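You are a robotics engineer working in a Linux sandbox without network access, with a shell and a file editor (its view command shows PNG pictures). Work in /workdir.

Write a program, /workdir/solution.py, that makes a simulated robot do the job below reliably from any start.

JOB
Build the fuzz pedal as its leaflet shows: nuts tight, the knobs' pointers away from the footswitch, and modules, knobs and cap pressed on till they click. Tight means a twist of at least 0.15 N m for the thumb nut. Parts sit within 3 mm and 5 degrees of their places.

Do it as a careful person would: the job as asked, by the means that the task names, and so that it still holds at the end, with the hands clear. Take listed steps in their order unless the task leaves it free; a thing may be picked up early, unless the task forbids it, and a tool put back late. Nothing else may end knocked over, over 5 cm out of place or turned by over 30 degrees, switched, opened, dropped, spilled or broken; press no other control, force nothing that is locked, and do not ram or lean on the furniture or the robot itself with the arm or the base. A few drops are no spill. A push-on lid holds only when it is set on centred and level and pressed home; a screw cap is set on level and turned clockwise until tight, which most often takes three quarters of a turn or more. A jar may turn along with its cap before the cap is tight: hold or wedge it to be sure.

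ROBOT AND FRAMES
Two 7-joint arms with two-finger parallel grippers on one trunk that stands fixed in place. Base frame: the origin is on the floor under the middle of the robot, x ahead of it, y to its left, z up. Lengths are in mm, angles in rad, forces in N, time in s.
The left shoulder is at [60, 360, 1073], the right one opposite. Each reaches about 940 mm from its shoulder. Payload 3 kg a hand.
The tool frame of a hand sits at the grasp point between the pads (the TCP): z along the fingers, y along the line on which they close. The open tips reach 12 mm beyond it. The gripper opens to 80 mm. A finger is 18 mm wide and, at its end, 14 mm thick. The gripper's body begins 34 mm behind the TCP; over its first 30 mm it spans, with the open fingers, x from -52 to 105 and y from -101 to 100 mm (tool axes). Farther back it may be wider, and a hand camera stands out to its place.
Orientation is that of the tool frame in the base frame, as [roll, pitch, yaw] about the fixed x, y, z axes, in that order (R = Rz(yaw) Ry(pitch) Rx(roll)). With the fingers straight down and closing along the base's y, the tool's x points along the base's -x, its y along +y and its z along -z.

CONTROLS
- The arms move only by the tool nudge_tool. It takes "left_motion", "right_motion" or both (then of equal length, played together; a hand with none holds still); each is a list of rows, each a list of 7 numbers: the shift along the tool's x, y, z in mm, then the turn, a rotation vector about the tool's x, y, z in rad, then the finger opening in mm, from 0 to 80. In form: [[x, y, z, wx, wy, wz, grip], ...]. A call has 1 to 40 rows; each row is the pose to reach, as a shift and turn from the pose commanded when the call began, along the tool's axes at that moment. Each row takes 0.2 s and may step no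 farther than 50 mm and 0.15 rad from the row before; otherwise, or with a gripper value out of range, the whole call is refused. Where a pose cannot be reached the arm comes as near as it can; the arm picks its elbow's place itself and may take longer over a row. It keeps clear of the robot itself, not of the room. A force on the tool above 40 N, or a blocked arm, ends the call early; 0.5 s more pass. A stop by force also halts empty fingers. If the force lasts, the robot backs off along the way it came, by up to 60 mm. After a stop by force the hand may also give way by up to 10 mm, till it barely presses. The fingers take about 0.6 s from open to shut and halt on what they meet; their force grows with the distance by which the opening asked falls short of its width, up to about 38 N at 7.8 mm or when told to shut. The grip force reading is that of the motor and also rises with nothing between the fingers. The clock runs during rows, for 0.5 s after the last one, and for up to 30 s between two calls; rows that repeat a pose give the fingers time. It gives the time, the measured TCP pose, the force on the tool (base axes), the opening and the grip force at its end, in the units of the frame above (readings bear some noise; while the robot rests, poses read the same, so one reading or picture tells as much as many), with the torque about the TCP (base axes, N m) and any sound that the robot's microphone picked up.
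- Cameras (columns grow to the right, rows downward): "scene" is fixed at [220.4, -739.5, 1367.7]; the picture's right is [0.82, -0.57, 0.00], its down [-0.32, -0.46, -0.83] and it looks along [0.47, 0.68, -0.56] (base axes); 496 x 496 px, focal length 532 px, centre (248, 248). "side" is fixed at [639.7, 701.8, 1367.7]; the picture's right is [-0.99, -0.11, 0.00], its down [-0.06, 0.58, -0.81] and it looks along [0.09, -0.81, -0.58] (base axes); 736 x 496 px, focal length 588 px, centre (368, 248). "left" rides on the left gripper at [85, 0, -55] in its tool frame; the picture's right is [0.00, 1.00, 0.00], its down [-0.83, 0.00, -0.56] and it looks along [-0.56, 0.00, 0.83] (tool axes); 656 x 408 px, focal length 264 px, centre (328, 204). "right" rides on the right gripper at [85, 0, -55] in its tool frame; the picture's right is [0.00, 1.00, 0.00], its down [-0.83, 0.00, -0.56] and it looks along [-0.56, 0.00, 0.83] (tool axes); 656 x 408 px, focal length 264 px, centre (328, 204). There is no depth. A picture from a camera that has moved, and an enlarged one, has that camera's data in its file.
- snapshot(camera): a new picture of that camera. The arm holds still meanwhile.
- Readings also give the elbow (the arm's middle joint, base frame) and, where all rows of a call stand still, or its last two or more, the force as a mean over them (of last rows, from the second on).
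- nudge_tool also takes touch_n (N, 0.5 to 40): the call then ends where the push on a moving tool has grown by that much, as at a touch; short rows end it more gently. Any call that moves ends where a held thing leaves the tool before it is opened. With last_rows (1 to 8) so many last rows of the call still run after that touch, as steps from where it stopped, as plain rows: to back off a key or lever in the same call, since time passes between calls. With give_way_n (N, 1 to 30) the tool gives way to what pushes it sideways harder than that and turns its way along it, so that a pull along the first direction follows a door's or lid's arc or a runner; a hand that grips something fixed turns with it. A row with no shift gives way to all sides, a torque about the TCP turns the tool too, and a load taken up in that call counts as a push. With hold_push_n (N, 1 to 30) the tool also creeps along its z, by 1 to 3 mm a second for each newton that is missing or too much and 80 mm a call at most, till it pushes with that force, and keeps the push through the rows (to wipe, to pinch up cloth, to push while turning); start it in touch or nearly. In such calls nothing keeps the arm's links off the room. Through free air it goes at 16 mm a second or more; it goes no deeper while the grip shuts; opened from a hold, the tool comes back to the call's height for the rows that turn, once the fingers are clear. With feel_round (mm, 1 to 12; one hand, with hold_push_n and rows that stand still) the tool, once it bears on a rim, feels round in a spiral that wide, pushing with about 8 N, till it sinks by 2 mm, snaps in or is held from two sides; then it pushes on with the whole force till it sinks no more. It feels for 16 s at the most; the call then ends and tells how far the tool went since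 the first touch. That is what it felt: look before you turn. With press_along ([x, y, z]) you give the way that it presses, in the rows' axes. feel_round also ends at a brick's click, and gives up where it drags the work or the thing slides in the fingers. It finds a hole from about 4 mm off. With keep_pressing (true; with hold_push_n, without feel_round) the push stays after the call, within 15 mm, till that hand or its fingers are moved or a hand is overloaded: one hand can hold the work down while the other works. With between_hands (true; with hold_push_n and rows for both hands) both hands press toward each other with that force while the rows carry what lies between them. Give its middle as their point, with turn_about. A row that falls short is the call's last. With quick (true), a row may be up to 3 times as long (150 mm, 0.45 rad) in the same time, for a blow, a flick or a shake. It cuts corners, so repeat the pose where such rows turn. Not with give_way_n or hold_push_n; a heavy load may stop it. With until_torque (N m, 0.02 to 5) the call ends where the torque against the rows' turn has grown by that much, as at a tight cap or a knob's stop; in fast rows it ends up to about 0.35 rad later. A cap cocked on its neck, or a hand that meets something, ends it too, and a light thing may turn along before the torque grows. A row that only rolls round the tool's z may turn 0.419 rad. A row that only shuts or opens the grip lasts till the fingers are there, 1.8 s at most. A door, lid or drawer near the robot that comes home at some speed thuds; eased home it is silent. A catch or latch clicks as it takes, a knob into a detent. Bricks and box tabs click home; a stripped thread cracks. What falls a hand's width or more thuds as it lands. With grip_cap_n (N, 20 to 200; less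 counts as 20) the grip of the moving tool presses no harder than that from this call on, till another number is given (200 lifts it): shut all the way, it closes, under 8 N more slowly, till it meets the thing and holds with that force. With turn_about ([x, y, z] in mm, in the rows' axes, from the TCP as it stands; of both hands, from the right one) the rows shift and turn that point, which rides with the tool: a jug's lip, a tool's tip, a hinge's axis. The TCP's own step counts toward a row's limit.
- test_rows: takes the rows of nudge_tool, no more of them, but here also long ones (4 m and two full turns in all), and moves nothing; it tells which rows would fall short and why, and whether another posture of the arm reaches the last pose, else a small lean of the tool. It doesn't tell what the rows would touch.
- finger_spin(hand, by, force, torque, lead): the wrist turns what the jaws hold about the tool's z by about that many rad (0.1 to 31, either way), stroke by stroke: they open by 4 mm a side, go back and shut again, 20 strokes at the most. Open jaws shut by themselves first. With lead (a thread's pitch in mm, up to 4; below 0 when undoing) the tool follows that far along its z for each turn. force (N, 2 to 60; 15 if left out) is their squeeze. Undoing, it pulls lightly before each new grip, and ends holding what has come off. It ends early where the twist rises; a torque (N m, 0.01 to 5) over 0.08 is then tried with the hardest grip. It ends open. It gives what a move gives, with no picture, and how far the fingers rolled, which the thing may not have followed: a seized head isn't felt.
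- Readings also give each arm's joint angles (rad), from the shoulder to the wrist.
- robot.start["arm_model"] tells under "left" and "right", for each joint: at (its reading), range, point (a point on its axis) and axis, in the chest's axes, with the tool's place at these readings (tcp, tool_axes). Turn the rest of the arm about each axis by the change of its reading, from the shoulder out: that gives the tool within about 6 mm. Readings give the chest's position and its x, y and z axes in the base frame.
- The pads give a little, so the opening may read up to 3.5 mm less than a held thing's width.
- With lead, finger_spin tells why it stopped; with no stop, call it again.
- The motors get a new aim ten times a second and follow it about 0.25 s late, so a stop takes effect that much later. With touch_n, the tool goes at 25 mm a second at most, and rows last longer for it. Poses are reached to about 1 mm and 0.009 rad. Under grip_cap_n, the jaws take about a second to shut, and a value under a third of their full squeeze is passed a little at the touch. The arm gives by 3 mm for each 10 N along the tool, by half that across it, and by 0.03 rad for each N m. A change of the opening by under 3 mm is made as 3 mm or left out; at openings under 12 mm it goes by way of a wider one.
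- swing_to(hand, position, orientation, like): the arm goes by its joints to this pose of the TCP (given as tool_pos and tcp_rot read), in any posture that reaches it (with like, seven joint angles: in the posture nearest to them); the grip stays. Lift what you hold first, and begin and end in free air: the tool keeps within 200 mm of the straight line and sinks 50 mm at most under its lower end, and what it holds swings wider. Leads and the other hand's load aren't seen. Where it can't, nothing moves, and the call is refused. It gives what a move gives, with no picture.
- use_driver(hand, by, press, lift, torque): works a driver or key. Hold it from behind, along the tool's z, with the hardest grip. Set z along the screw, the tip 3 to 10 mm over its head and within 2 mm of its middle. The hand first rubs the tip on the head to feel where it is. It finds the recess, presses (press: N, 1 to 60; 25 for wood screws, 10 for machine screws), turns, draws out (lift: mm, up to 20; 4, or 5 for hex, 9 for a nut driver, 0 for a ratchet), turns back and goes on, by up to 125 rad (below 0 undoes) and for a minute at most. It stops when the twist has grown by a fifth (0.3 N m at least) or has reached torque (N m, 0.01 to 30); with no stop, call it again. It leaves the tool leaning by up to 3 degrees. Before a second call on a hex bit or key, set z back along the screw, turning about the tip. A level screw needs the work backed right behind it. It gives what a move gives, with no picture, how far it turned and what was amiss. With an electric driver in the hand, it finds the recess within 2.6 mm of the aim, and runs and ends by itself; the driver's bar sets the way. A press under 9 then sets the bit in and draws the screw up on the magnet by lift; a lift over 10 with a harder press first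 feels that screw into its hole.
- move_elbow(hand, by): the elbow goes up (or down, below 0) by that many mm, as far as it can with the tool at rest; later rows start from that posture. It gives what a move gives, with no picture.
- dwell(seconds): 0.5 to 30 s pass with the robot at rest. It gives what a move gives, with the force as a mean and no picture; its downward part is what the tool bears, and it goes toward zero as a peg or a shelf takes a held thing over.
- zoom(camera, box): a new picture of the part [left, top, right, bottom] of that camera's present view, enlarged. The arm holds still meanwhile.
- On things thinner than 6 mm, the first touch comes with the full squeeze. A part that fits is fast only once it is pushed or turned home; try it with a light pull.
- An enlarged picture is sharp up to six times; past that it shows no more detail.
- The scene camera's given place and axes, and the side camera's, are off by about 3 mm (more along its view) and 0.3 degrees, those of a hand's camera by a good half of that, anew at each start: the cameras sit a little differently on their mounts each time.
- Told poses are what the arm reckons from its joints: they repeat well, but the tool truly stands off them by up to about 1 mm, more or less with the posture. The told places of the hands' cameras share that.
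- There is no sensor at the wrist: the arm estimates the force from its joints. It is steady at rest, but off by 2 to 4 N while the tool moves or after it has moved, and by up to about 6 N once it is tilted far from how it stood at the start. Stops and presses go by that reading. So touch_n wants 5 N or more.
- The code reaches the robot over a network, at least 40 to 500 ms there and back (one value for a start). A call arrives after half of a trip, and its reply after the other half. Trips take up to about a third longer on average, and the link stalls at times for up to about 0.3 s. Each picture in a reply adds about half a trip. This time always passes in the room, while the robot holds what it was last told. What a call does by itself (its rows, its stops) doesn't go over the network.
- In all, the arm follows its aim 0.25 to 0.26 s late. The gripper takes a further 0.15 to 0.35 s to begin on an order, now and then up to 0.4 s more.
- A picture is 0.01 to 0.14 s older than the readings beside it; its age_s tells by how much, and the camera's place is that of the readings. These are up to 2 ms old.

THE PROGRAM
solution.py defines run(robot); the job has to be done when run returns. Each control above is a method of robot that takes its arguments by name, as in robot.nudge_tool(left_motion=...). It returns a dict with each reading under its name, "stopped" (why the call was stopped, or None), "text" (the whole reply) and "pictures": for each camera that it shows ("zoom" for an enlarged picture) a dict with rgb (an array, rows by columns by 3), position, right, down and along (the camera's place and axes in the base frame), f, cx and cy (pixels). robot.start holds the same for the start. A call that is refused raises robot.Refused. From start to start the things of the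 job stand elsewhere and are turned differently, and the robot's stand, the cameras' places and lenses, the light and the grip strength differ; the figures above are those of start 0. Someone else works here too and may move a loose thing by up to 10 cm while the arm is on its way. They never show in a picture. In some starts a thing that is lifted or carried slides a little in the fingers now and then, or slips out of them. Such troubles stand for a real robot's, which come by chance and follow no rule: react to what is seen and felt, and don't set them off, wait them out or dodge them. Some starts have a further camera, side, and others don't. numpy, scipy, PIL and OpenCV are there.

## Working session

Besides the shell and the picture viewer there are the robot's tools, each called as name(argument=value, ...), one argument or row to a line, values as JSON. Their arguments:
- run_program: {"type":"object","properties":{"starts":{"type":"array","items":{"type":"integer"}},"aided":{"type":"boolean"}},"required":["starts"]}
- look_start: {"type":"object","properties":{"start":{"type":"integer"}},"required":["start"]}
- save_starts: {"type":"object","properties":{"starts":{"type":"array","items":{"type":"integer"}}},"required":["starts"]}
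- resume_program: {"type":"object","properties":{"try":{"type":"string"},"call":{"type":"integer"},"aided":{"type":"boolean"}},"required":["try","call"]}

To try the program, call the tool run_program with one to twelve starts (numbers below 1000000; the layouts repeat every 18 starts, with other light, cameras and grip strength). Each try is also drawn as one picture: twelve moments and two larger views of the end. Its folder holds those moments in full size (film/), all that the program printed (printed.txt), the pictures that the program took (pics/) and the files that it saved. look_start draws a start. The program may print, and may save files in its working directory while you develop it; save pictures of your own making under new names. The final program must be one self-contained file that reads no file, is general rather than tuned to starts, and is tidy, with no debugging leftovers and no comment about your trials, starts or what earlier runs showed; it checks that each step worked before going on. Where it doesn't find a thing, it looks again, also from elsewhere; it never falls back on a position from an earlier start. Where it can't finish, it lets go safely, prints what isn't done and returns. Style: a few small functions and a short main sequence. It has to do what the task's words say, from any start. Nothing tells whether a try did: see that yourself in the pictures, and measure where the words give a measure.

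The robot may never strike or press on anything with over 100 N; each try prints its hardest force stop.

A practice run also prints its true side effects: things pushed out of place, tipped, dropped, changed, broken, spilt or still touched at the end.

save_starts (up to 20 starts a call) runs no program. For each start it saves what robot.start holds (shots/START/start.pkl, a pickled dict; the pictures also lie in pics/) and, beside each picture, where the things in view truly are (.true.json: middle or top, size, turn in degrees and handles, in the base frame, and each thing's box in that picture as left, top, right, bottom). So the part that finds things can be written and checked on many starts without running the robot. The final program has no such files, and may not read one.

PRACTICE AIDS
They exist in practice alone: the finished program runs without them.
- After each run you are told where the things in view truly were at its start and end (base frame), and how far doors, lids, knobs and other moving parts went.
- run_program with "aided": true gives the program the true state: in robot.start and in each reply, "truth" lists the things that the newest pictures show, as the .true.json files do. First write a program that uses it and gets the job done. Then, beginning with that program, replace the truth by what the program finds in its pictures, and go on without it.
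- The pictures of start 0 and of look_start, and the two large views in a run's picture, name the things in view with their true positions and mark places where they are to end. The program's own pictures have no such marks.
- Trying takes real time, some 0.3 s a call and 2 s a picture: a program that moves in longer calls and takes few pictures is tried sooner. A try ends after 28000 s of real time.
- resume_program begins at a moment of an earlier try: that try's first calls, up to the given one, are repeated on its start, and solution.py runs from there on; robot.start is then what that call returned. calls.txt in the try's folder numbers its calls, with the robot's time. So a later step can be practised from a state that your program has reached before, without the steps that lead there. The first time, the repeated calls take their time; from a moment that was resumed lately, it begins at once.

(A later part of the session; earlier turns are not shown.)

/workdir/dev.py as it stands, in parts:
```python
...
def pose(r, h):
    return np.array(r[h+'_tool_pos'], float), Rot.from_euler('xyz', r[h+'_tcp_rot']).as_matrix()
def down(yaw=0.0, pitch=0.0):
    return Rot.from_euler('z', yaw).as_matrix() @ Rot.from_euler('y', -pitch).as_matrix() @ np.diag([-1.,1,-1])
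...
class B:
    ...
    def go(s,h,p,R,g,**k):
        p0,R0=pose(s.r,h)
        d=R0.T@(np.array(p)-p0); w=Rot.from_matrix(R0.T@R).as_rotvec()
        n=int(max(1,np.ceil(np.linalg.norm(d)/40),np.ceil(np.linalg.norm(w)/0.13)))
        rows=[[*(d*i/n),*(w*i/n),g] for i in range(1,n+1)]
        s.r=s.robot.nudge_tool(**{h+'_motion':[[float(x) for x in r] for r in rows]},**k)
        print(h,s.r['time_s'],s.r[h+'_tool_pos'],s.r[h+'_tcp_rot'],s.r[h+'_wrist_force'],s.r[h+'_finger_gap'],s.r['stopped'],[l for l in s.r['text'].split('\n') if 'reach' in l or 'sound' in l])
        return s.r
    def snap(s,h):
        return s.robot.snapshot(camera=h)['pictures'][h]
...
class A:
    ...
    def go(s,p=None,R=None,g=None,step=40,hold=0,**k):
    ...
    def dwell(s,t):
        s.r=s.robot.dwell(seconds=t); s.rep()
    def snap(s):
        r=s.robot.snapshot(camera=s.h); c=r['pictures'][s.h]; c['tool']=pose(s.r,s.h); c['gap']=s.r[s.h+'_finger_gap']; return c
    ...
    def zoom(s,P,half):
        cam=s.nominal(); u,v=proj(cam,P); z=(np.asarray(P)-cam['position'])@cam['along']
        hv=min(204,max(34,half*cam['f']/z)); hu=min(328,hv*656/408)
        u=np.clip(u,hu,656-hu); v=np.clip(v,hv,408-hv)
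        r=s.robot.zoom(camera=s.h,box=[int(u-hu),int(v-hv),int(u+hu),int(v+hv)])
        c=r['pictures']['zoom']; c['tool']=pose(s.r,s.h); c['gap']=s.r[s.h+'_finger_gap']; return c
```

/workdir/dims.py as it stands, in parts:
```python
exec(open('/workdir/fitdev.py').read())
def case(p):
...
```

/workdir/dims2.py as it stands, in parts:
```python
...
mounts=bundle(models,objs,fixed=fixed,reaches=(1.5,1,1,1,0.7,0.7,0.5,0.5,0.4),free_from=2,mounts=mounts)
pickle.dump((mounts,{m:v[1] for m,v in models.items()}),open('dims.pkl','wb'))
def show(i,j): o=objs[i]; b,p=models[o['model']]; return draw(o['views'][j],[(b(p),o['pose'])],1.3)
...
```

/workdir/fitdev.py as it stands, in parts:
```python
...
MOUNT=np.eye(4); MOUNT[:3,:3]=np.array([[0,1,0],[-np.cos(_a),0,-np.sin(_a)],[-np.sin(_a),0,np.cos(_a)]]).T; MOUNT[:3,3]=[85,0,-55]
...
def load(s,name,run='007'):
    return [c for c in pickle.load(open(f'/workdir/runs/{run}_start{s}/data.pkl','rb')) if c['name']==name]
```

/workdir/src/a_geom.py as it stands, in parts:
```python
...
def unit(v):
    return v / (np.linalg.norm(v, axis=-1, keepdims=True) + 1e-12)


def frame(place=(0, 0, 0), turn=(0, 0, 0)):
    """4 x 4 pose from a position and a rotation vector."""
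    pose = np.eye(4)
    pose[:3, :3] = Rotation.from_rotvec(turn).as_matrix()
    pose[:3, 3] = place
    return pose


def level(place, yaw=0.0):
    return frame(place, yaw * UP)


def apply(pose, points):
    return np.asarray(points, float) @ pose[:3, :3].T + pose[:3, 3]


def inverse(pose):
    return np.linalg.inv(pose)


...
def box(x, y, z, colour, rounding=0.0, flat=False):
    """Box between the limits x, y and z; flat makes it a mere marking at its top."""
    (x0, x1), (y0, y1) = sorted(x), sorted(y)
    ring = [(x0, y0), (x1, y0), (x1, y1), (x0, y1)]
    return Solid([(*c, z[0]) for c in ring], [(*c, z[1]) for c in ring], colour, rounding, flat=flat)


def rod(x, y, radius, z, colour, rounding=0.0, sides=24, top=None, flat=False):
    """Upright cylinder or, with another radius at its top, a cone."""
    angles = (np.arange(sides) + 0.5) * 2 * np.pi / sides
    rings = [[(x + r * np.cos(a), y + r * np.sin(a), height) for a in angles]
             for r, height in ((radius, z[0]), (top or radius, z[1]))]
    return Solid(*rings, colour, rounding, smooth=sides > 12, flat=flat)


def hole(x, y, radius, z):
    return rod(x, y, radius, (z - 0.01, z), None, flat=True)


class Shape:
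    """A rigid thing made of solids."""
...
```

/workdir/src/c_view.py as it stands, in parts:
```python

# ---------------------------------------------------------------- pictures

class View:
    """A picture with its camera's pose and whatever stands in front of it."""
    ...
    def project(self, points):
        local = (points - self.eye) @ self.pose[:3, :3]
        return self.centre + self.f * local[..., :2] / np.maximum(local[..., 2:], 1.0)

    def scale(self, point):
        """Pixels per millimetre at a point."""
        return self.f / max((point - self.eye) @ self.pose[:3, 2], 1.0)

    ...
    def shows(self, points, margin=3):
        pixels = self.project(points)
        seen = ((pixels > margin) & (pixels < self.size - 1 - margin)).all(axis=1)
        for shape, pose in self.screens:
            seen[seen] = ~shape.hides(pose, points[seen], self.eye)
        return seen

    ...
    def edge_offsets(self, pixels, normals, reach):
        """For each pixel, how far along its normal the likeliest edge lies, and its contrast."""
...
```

View /workdir/v/a.png

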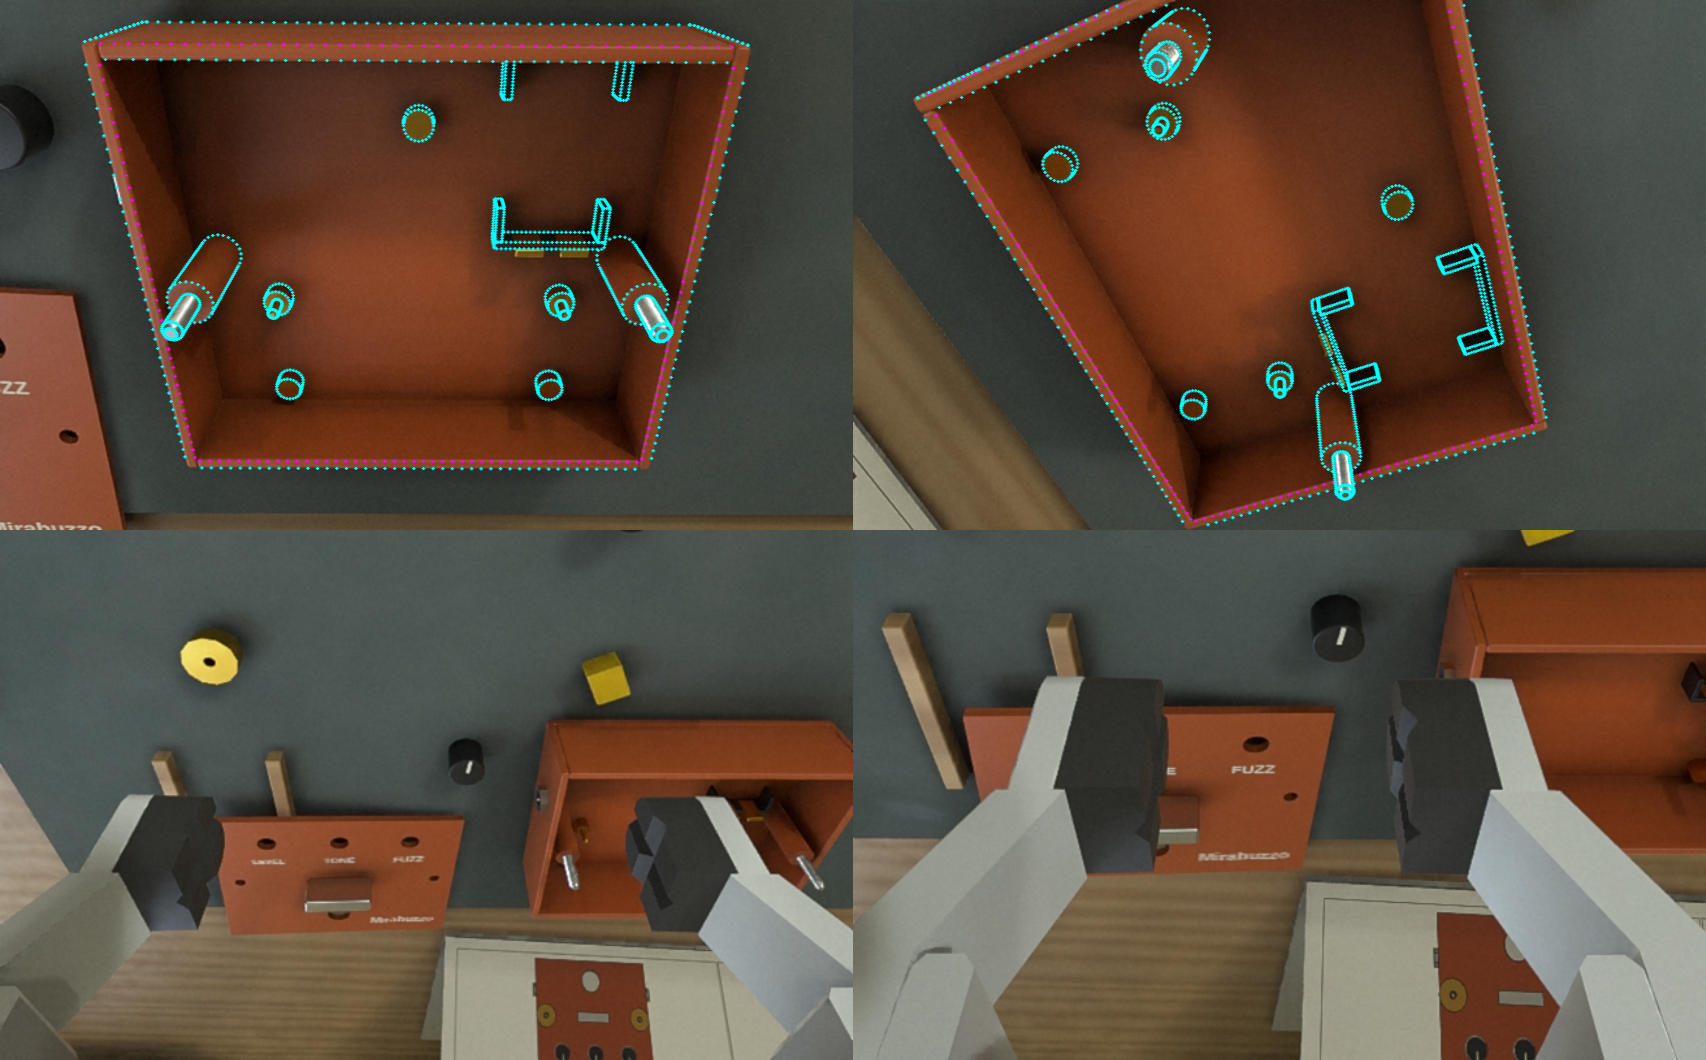

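```bash
cd /workdir; cat > fing.py <<'E'
exec(open('/workdir/fitdev.py').read())
c=load(0,'fingers')[4]; v=View(c,MOUNT.copy())
def bp(x,y,X):
    px=np.array([(x-853)/1.3,(y-530)/1.3]); s=(px-v.centre)/v.f; d=MOUNT[:3,:2]@s+MOUNT[:3,2]; p=v.eye+d*(X-v.eye[0])/d[0]; p[1]-=np.sign(p[1])*15; return p
# tip outer, tip inner, step inner, step outer, shoulder, upper outer, pad corner near, pad corner far
Q=np.array([[bp(1044,678,9),bp(1083,678,9),bp(1060,790,9),bp(1012,790,9),bp(996,792,9),bp(900,891,10),bp(1055,792,9),bp(1087,875,-9)],
            [bp(1513,680,9),bp(1473,679,9),bp(1497,791,9),bp(1546,791,9),bp(1561,793,9),bp(1656,888,10),bp(1503,792,9),bp(1469,874,-9)]])
print(Q); Q0=Q.copy()
SEG=[(0,1),(1,2),(3,0),(4,5),(6,7)]
pics=[]
for s in (0,6,7):
    for c in load(s,'fingers'): pics.append(((s,c['hand']),View(c,MOUNT.copy()),c['gap']))
for s in range(18):
    d=pickle.load(open(f'shots/{s}/start.pkl','rb'))
    for h in ('left','right'): pics.append(((s,h),View(d['pictures'][h],MOUNT.copy()),d[h+'_finger_gap']))
keys=sorted({p[0] for p in pics}); M={k:np.zeros(6) for k in keys}
def points(Q,gap):
    P=[];T=[]
    for f in (0,1):
        for a,b in SEG:
            n=4 if a==0 else 8
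            for t in np.linspace(.2,.8,n): P.append(Q[f,a]*(1-t)+Q[f,b]*t+[0,(2*f-1)*gap/2,0]); T.append(unit(Q[f,b]-Q[f,a]))
    return np.array(P),np.array(T)
for it,reach in enumerate((3,3,2,1.5,1,1,.7,.7,.5,.5,.5)):
    N=48+6*len(keys); H=np.zeros((N,N)); g=np.zeros(N); rs=[]
    for k,v,gap in pics:
        v.pose=MOUNT@frame(M[k][:3],M[k][3:]); v.eye=v.pose[:3,3]
        P,T=points(Q,gap); px=v.project(P); n=unit(v.project(P+.1*T)-px)[:,::-1]*(1,-1); sc=v.scale(np.zeros(3))
        off,con=v.edge_offsets(px,n,max(2,reach*sc)); off/=sc
        w=np.clip(con/.2,0,1)*v.shows(P)/(1+(off/(reach*.3))**2)/0.15; rs.append(np.median(np.abs(off)))
        d=lambda W:((v.project(W)-px)*n).sum(1)/sc
        J=np.zeros((len(P),N)); i0=48+6*keys.index(k)
        for i,e in enumerate([1e-2]*3+[1e-4]*3): J[:,i0+i]=-d(apply(v.pose@frame(*np.split(np.eye(6)[i]*e,2))@inverse(v.pose),P))/e
        if it>=2:
          for i in range(48): J[:,i]=d(points(Q+np.eye(48)[i].reshape(2,8,3)*.01,gap)[0])/.01
        A=J*w[:,None]; H+=A.T@A; g+=A.T@(off*w)
    s=np.r_[[1.5]*48,([.9]*3+[.002]*3)*len(keys)]; cur=np.r_[(Q-Q0).ravel(),np.concatenate([M[k] for k in keys])]
    x=np.linalg.solve(H+np.diag(1/s**2),g-cur/s**2); Q=Q+x[:48].reshape(2,8,3)
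    for i,k in enumerate(keys): M[k]+=x[48+6*i:54+6*i]
    print(it,np.mean(rs).round(3),np.max(rs).round(3))
print(Q); A=np.array(list(M.values())); print('mean',A.mean(0)*[1,1,1,1e3,1e3,1e3],'sd',A.std(0)*[1,1,1,1e3,1e3,1e3])
m0=pickle.load(open('dims.pkl','rb'))[0]
for k in m0: print(k,M[k]*[1,1,1,1e3,1e3,1e3],m0[k]*[1,1,1,1e3,1e3,1e3])
pickle.dump((Q,M),open('fing.pkl','wb'))
E
time python3 fing.py
```

```text
[[[  9.   -14.24   9.11]
  [  9.    -9.41   9.11]
  [  9.    -8.69  -6.07]
  [  9.   -13.85  -6.07]
  [  9.   -15.5   -6.31]
  [ 10.   -21.1  -17.22]
  [  9.    -9.17  -6.31]
  [ -9.    -8.38  -5.75]]

 [[  9.    13.75   8.8 ]
  [  9.     8.84   8.95]
  [  9.     8.3   -6.19]
  [  9.    13.56  -6.19]
  [  9.    15.11  -6.43]
  [ 10.    20.79 -16.94]
  [  9.     8.92  -6.31]
  [ -9.     7.88  -5.63]]]
0 0.998 2.105
1 0.42 1.323
2 0.245 0.869
3 0.155 0.719
4 0.122 0.549
5 0.115 0.525
6 0.091 0.303
7 0.082 0.282
8 0.063 0.173
9 0.056 0.147
10 0.053 0.112
[[[  8.12 -14.57   9.89]
  [  7.12 -10.11  11.03]
  [ 11.35  -7.46  -5.26]
  [ 11.39 -12.36  -5.36]
  [ 10.77 -13.94  -7.03]
  [ 11.77 -20.   -17.67]
  [  9.    -7.98  -5.82]
  [ -9.    -7.99  -5.84]]

 [[  8.65  14.43   9.57]
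  [ 10.29   8.2    8.43]
  [ 10.63   8.13  -6.15]
  [  8.71  14.48  -6.23]
  [  8.63  15.97  -5.98]
  [  9.63  21.87 -16.38]
  [  9.     8.27  -5.69]
  [ -9.     8.24  -5.68]]]
mean [-0.08  0.09 -0.   -0.03 -0.03  0.01] sd [0.8  0.99 1.73 0.68 0.87 1.65]
(6, 'left') [ 1.02  0.16 -1.14 -0.12 -0.58  1.05] [ 0.74 -0.62 -0.27  0.9   0.37 -1.13]
(7, 'right') [ 0.41  1.18 -2.78 -0.55  1.55  0.6 ] [ 0.34 -0.36 -0.39 -1.08  1.59 -1.02]
(0, 'left') [ 0.27 -1.2   2.03  0.45  0.74  0.99] [ 0.41 -0.03 -0.01  1.15  1.31  0.72]
(7, 'left') [-2.   -0.63  0.85  0.86 -0.7   0.47] [-2.   -0.29 -0.21  0.04 -1.6  -0.28]
(0, 'right') [ 0.29 -0.17 -0.38 -0.32  0.97 -2.83] [ 0.3  -0.28 -0.03  0.57  2.59 -3.3 ]
(6, 'right') [ 0.17 -2.26  0.79  1.52  1.77  3.53] [ 0.07 -0.88 -0.53  0.25  0.19  0.29]
real	0m18.639s
user	0m36.353s
sys	0m0.252s
```

```bash
cd /workdir; sed -e 's/s=np.r_\[\[1.5\]\*48,/s=np.r_[[0.02,1.5,1.5]*16,/' -e "s/for c in load(s,'fingers'): pics/for c in load(s,'fingers')[::3]: pics/" fing.py > fing2.py; python3 fing2.py | tail -25
cat > src/b_parts.py <<'E'


# ---------------------------------------------------------------- the kit
# Every part has its origin in the middle of its underside, z up. In the pedal, x runs from
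# the footswitch to the knobs and y to the left.

STUDS = [(2.0, 60.5), (2.0, -60.5)]
SHAFTS = [(40.0, 42.0), (40.0, 0.0), (40.0, -42.0)]
SWITCH = (-37.0, 0.0)
SOCKETS = {"red": (16.0, 21.0), "yellow": (16.0, -21.0)}


def case_solids():
    solids = [box((-58, 58), (-70, 70), (0.5, 6), None), rod(*SWITCH, 4, (6, 12), None)]
    for side in (-1, 1):
        solids += [box((-60, 60), (side * 69.3, side * 72.5), (0, 39), "orange", 0.8),
                   box((side * 56.8, side * 60), (-72.5, 72.5), (0, 39), "orange", 0.8),
                   rod(16, side * 44, 4, (6, 12), None), rod(16, side * 44, 1.5, (12, 19), None),
                   rod(48, side * 44, 4, (6, 12), None),
                   box((-29.7 + side * 24.5, -29.7 + side * 26.5), (22, 54), (6, 14), None)]
        solids += [box((x, x + 10), (38 + side * 14, 38 + side * 16), (6, 14), None) for x in (-54.2, -15.2)]
    for stud in STUDS:
        solids += [rod(*stud, 6, (6, 39), None), rod(*stud, 2.55, (39, 54.4), None),
                   rod(*stud, 2.55, (54.4, 55.9), None, top=1.55)]
    return solids


def board_solids():
    solids = [box((4.1, 53.8), (-51.8, 51.8), (0, 1.8), "green"), box((-50.8, 4.1), (-13.9, 13.9), (0, 1.8), "green"),
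              box((-46, -28), (-9, 9), (1.8, 21.3), "blue", 0.5), rod(*SWITCH, 6, (21.3, 33.6), None),
              rod(*SWITCH, 3.5, (33.6, 42), None), rod(*SWITCH, 3.5, (42, 44), None, top=2.7),
              hole(16, 44, 2.2, 1.8), hole(16, -44, 2.2, 1.8)]
    for shaft in SHAFTS:
        solids += [rod(*shaft, 8.1, (1.8, 12.8), None), rod(*shaft, 3.85, (12.8, 32.3), None),
                   rod(*shaft, 2.85, (32.3, 42), None), rod(*shaft, 2.85, (42, 44), None, top=2.25)]
    for colour, (x, y) in SOCKETS.items():
        for side in (-1, 1):
            solids += [box((x + side * 6.3, x + side * 8.4), (y - 10.45, y + 10.45), (1.8, 6.7), colour),
                       box((x - 6.3, x + 6.3), (y + side * 8.35, y + side * 10.45), (1.8, 6.7), colour)]
    return solids


def lid_solids():
    return [box((-60, 60), (-72.5, 72.5), (0, 3), "orange"), box((-3, 7), (-20, 20), (3, 21.5), None, 1.5),
            hole(*SWITCH, 7.25, 3), *(hole(*shaft, 5.2, 3) for shaft in SHAFTS),
            *(hole(*stud, 2.95, 3) for stud in STUDS)]


SHAPES = {
    "case": Shape(case_solids()),
    "board": Shape(board_solids()),
    "lid": Shape(lid_solids()),
    "battery": Shape([box((-24, 8), (-13.2, 13.2), (0, 17.1), "blue", 1.4),
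                      box((8, 21.4), (-13.2, 13.2), (0, 17.1), "pale", 1.4)]),
    "red": Shape([box((-6.05, 6.05), (-8, 8), (0, 19), "red", 1.2)]),
    "yellow": Shape([box((-6.05, 6.05), (-8, 8), (0, 19), "yellow", 1.2)]),
    "nut": Shape([rod(0, 0, 12.55, (4, 13), "yellow", sides=12), rod(0, 0, 5, (0, 4), None), hole(0, 0, 2.8, 13)]),
    "knob": Shape([rod(0, 0, 9.4, (0, 16.5), "dark", 1.1),
                   box((0.9, 8.9), (-0.85, 0.85), (16.5, 16.6), "pale", flat=True)]),
    "cap": Shape([rod(0, 0, 12.05, (0, 13.2), "grey", 1.0)]),
}
E
cat > src/d_arm.py <<'E'


# ---------------------------------------------------------------- the hands

DOWN = frame(turn=(0, np.pi, 0))
MOUNT = frame((85, 0, -55), (0, -np.radians(34.25), 0)) @ level((0, 0, 0), np.pi / 2)
FINGER_LINES = np.array([
    [[9, -14.2, 9.3], [9, -9.4, 9.3]]])


def hand_pose(place, yaw=0.0, tilt=(0, 0, 0)):
    """Fingers down, turned by yaw and then tilted by a rotation vector."""
    return frame(place, tilt) @ level((0, 0, 0), yaw) @ DOWN


def picture_pose(picture):
    axes = np.array([picture[name] for name in ("right", "down", "along")]).T
    return frame(picture["position"], Rotation.from_matrix(axes).as_rotvec())
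E
python3 - <<'E'
exec(open('/workdir/src/a_geom.py').read()); exec(open('/workdir/src/b_parts.py').read());exec(open('/workdir/src/d_arm.py').read())
print(MOUNT.round(3), DOWN.round(2), {k:len(s.edges) for k,s in SHAPES.items()})
E
cat > solution.py <<'E'
import sys; sys.path.insert(0,'/workdir')
from dev import *
import cv2
def run(robot):
    L=A(robot,'left'); R=A(robot,'right'); L.quiet=R.quiet=True
    D=[]
    L.go([540,240,1050],down()); R.go([540,-240,1050],down())
    for a,s in ((L,-1),(R,1)):
        c=robot.zoom(camera=a.h,box=[128,159,528,408])['pictures']['zoom']; c.update(name='fingers',hand=a.h,gap=a.r[a.h+'_finger_gap']); D.append(c)
        a.go([600,-s*240,1060],down(s*1.6)); a.go([660,-s*240,1060],down(s*np.pi)); a.go(None,Rot.from_rotvec([0,-0.6,0]).as_matrix()@a.R,hold=3)
    for a in (L,R):
        a.r=robot.dwell(seconds=0.5)
        c=a.snap(); c.update(name='wide',hand=a.h); D.append(c)
        for u in (88,328):
            for v in (30,180):
                c=robot.zoom(camera=a.h,box=[u,v,u+240,v+150])['pictures']['zoom']; c.update(name='tile',hand=a.h); D.append(c)
    for c in D: c['rgb']=cv2.imencode('.png',c['rgb'])[1]
    pickle.dump(D,open('data.pkl','wb'))
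E
df -h /workdir | tail -1
```

```text
10 0.043 0.1
[[[  9.   -13.9    9.17]
  [  9.    -8.86   9.55]
  [  9.    -8.95  -6.07]
  [  9.   -14.05  -6.07]
  [  9.   -15.43  -6.2 ]
  [ 10.   -21.48 -16.81]
  [  9.    -7.27  -6.46]
  [ -9.    -7.27  -6.5 ]]

 [[  9.    14.22   9.33]
  [  9.     9.09   9.59]
  [  9.     9.23  -6.18]
  [  9.    14.31  -6.19]
  [  9.    15.65  -6.01]
  [ 10.    21.51 -16.39]
  [  9.     7.39  -6.57]
  [ -9.     7.37  -6.57]]]
mean [-0.05  0.06  0.03 -0.02 -0.02  0.01] sd [0.8  1.   1.71 0.65 0.84 1.61]
(6, 'left') [ 0.96  0.18 -1.11  0.24 -0.09  0.38] [ 0.74 -0.62 -0.27  0.9   0.37 -1.13]
(7, 'right') [ 0.45  1.2  -2.73 -0.11  1.34  0.37] [ 0.34 -0.36 -0.39 -1.08  1.59 -1.02]
(0, 'left') [ 0.34 -1.24  1.99  0.58  0.42  1.05] [ 0.41 -0.03 -0.01  1.15  1.31  0.72]
(7, 'left') [-1.92 -0.74  0.88  0.15 -0.8   0.94] [-2.   -0.29 -0.21  0.04 -1.6  -0.28]
(0, 'right') [ 0.47 -0.27 -0.32 -0.84  0.03 -2.07] [ 0.3  -0.28 -0.03  0.57  2.59 -3.3 ]
(6, 'right') [ 0.19 -2.26  0.78  1.58  1.97  3.53] [ 0.07 -0.88 -0.53  0.25  0.19  0.29]
[[  0.     -0.827  -0.563  85.   ]
 [  1.      0.      0.      0.   ]
 [  0.     -0.563   0.827 -55.   ]
 [  0.      0.      0.      1.   ]] [[-1.  0.  0.  0.]
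 [ 0.  1.  0.  0.]
 [-0.  0. -1.  0.]
 [ 0.  0.  0.  1.]] {'case': 6096, 'board': 7136, 'lid': 760, 'battery': 436, 'red': 236, 'yellow': 236, 'nut': 492, 'knob': 672, 'cap': 456}
/dev/vda        252G  1.7G   80G   3% /
```

run_program(
  starts=[26],
)

```text
start 26: the program ran to its end; ended at 24 s after 22 calls; force stops 0; side effects: none; picture: runs/008_start26/film.png
truly, at the start (base frame, mm): nine volt battery middle [652.0, 439.0, 757.0], turned -86.0 degrees; circuit board middle [763.0, 397.0, 770.0], turned -39.0 degrees; pedal lid middle [803.0, -165.0, 767.0], turned -59.0 degrees; red clipping module middle [630.0, 33.0, 754.0], turned -72.0 degrees; yellow clipping module middle [696.0, 33.0, 754.0], turned -115.0 degrees; thumb nut middle [847.0, 231.0, 754.0], turned -38.0 degrees; thumb nut middle [609.0, 176.0, 754.0], turned -1.0 degrees; pedal knob middle [610.0, -149.0, 756.0], turned 159.0 degrees; pedal knob middle [641.0, -83.0, 756.0], turned 71.0 degrees; pedal knob middle [695.0, -295.0, 751.0], turned 38.0 degrees; footswitch cap middle [689.0, -30.0, 754.0], turned -22.0 degrees; pedal board middle [753.0, 86.0, 748.0], turned -90.0 degrees; pedal case middle [808.0, 86.0, 776.0], turned -90.0 degrees
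truly, at the end (base frame, mm): nine volt battery middle [652.0, 439.0, 757.0], turned -86.0 degrees; circuit board middle [763.0, 397.0, 770.0], turned -39.0 degrees; pedal lid middle [803.0, -165.0, 767.0], turned -59.0 degrees; red clipping module middle [630.0, 33.0, 754.0], turned -72.0 degrees; yellow clipping module middle [696.0, 33.0, 754.0], turned -115.0 degrees; thumb nut middle [847.0, 231.0, 754.0], turned -38.0 degrees; thumb nut middle [609.0, 176.0, 754.0], turned -1.0 degrees; pedal knob middle [610.0, -149.0, 756.0], turned 159.0 degrees; pedal knob middle [641.0, -83.0, 756.0], turned 71.0 degrees; pedal knob middle [695.0, -295.0, 751.0], turned 38.0 degrees; footswitch cap middle [689.0, -30.0, 754.0], turned -22.0 degrees; pedal board middle [753.0, 86.0, 748.0], turned -90.0 degrees; pedal case middle [808.0, 86.0, 776.0], turned -90.0 degrees
```

```bash
cd /workdir && ls && ls runs src v | head -120 && cat solution.py && cat dev.py
```

```text
__pycache__
dev.py
dims.pkl
dims.py
dims2.py
fing.pkl
fing.py
fing2.py
fitdev.py
mont.py
pics
runs
shots
solution.py
src
start0
tri.py
v
runs:
002_start0
003_start0
004_start0
005_start0
006_start0
007_start0
007_start6
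007_start7
008_start26

src:
a_geom.py
b_parts.py
c_view.py
d_arm.py

v:
a.png
b.png
m_left_0.png
m_left_1.png
m_left_2.png
m_right_0.png
m_right_1.png
m_right_2.png
m_scene_0.png
m_scene_1.png
m_scene_2.png
m_side_0.png
m_side_1.png
m_side_2.png
t0.png
t1.png
t2.png
t3.png
t4.png
t5.png
import sys; sys.path.insert(0,'/workdir')
from dev import *
import cv2
def run(robot):
    L=A(robot,'left'); R=A(robot,'right'); L.quiet=R.quiet=True
    D=[]
    L.go([540,240,1050],down()); R.go([540,-240,1050],down())
    for a,s in ((L,-1),(R,1)):
        c=robot.zoom(camera=a.h,box=[128,159,528,408])['pictures']['zoom']; c.update(name='fingers',hand=a.h,gap=a.r[a.h+'_finger_gap']); D.append(c)
        a.go([600,-s*240,1060],down(s*1.6)); a.go([660,-s*240,1060],down(s*np.pi)); a.go(None,Rot.from_rotvec([0,-0.6,0]).as_matrix()@a.R,hold=3)
    for a in (L,R):
        a.r=robot.dwell(seconds=0.5)
        c=a.snap(); c.update(name='wide',hand=a.h); D.append(c)
        for u in (88,328):
            for v in (30,180):
                c=robot.zoom(camera=a.h,box=[u,v,u+240,v+150])['pictures']['zoom']; c.update(name='tile',hand=a.h); D.append(c)
    for c in D: c['rgb']=cv2.imencode('.png',c['rgb'])[1]
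    pickle.dump(D,open('data.pkl','wb'))
import numpy as np, os, sys, pickle, json
from scipy.spatial.transform import Rotation as Rot
from PIL import Image
np.set_printoptions(precision=2, suppress=True, linewidth=150)
def pose(r, h):
    return np.array(r[h+'_tool_pos'], float), Rot.from_euler('xyz', r[h+'_tcp_rot']).as_matrix()
def down(yaw=0.0, pitch=0.0):
    return Rot.from_euler('z', yaw).as_matrix() @ Rot.from_euler('y', -pitch).as_matrix() @ np.diag([-1.,1,-1])
def proj(c,P):
    d=np.asarray(P,float)-c['position']; z=d@c['along']
    return np.stack([c['cx']+c['f']*(d@c['right'])/z, c['cy']+c['f']*(d@c['down'])/z],-1)
def save(name,c,flip=False):
    im=c['rgb']
    Image.fromarray(np.ascontiguousarray(im[::-1,::-1] if flip else im)).save(name+'.png')
    pickle.dump(c,open(name+'.pkl','wb'))
class B:
    def __init__(s, robot):
        s.robot=robot; s.r=robot.start
    def go(s,h,p,R,g,**k):
        p0,R0=pose(s.r,h)
        d=R0.T@(np.array(p)-p0); w=Rot.from_matrix(R0.T@R).as_rotvec()
        n=int(max(1,np.ceil(np.linalg.norm(d)/40),np.ceil(np.linalg.norm(w)/0.13)))
        rows=[[*(d*i/n),*(w*i/n),g] for i in range(1,n+1)]
        s.r=s.robot.nudge_tool(**{h+'_motion':[[float(x) for x in r] for r in rows]},**k)
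        print(h,s.r['time_s'],s.r[h+'_tool_pos'],s.r[h+'_tcp_rot'],s.r[h+'_wrist_force'],s.r[h+'_finger_gap'],s.r['stopped'],[l for l in s.r['text'].split('\n') if 'reach' in l or 'sound' in l])
        return s.r
    def snap(s,h):
        return s.robot.snapshot(camera=h)['pictures'][h]
    def zoom_at(s,h,cam,P,half):
        u,v=proj(cam,P); z=(np.asarray(P)-cam['position'])@cam['along']
        H,W=cam['rgb'].shape[:2]
        hv=half*cam['f']/z; hu=hv*W/H
        box=[int(max(0,u-hu)),int(max(0,v-hv)),int(min(W,u+hu)),int(min(H,v+hv))]
        return s.robot.zoom(camera=h,box=box)['pictures']['zoom']

class A:
    "tracks the commanded pose"
    def __init__(s, robot, h):
        s.robot=robot; s.h=h; s.r=robot.start; s.p,s.R=pose(s.r,h); s.g=s.r[h+'_finger_gap']; s.quiet=False
    def rep(s):
        h=s.h; p,R=pose(s.r,h)
        if not s.quiet: print(h,s.r['time_s'],p,'err',p-s.p,Rot.from_matrix(R@s.R.T).as_rotvec()*1000,'F',s.r[h+'_wrist_force'],'T',s.r[h+'_ft_torque'],'g',s.r[h+'_finger_gap'],s.r[h+'_grip_force'],s.r['stopped'],s.extra())
    def extra(s):
        return [l for l in s.r['text'].split('\n') if not l.startswith(('time_s','left_','right_','chest','left joints allow','right joints allow'))]
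    def go(s,p=None,R=None,g=None,step=40,hold=0,**k):
        p=s.p if p is None else np.array(p,float); R=s.R if R is None else R; g=s.g if g is None else g
        d=s.R.T@(p-s.p); w=Rot.from_matrix(s.R.T@R).as_rotvec()
        n=int(max(1,np.ceil(np.linalg.norm(d)/step),np.ceil(np.linalg.norm(w)/0.13)))
        rows=[[*(d*i/n),*(w*i/n),min(g,80)] for i in range(1,n+1)]; rows+=rows[-1:]*hold
        s.r=s.robot.nudge_tool(**{s.h+'_motion':[[float(x) for x in r] for r in rows]},**k)
        s.p,s.R,s.g=p,R,g
        s.rep()
        if s.r['stopped'] or 'out of reach' in s.r['text']: s.p,s.R=pose(s.r,s.h)
        return s.r
    def dwell(s,t):
        s.r=s.robot.dwell(seconds=t); s.rep()
    def snap(s):
        r=s.robot.snapshot(camera=s.h); c=r['pictures'][s.h]; c['tool']=pose(s.r,s.h); c['gap']=s.r[s.h+'_finger_gap']; return c
    def nominal(s):
        p,R=pose(s.r,s.h); a=np.radians(34.3)
        return dict(position=p+R@[85,0,-55],right=R[:,1],down=R@[-np.cos(a),0,-np.sin(a)],along=R@[-np.sin(a),0,np.cos(a)],f=s.robot.start['pictures'][s.h]['f'] if 'pictures' in s.robot.start and s.h in s.robot.start['pictures'] else 264,cx=328,cy=204)
    def zoom(s,P,half):
        cam=s.nominal(); u,v=proj(cam,P); z=(np.asarray(P)-cam['position'])@cam['along']
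        hv=min(204,max(34,half*cam['f']/z)); hu=min(328,hv*656/408)
        u=np.clip(u,hu,656-hu); v=np.clip(v,hv,408-hv)
        r=s.robot.zoom(camera=s.h,box=[int(u-hu),int(v-hv),int(u+hu),int(v+hv)])
        c=r['pictures']['zoom']; c['tool']=pose(s.r,s.h); c['gap']=s.r[s.h+'_finger_gap']; return c
```

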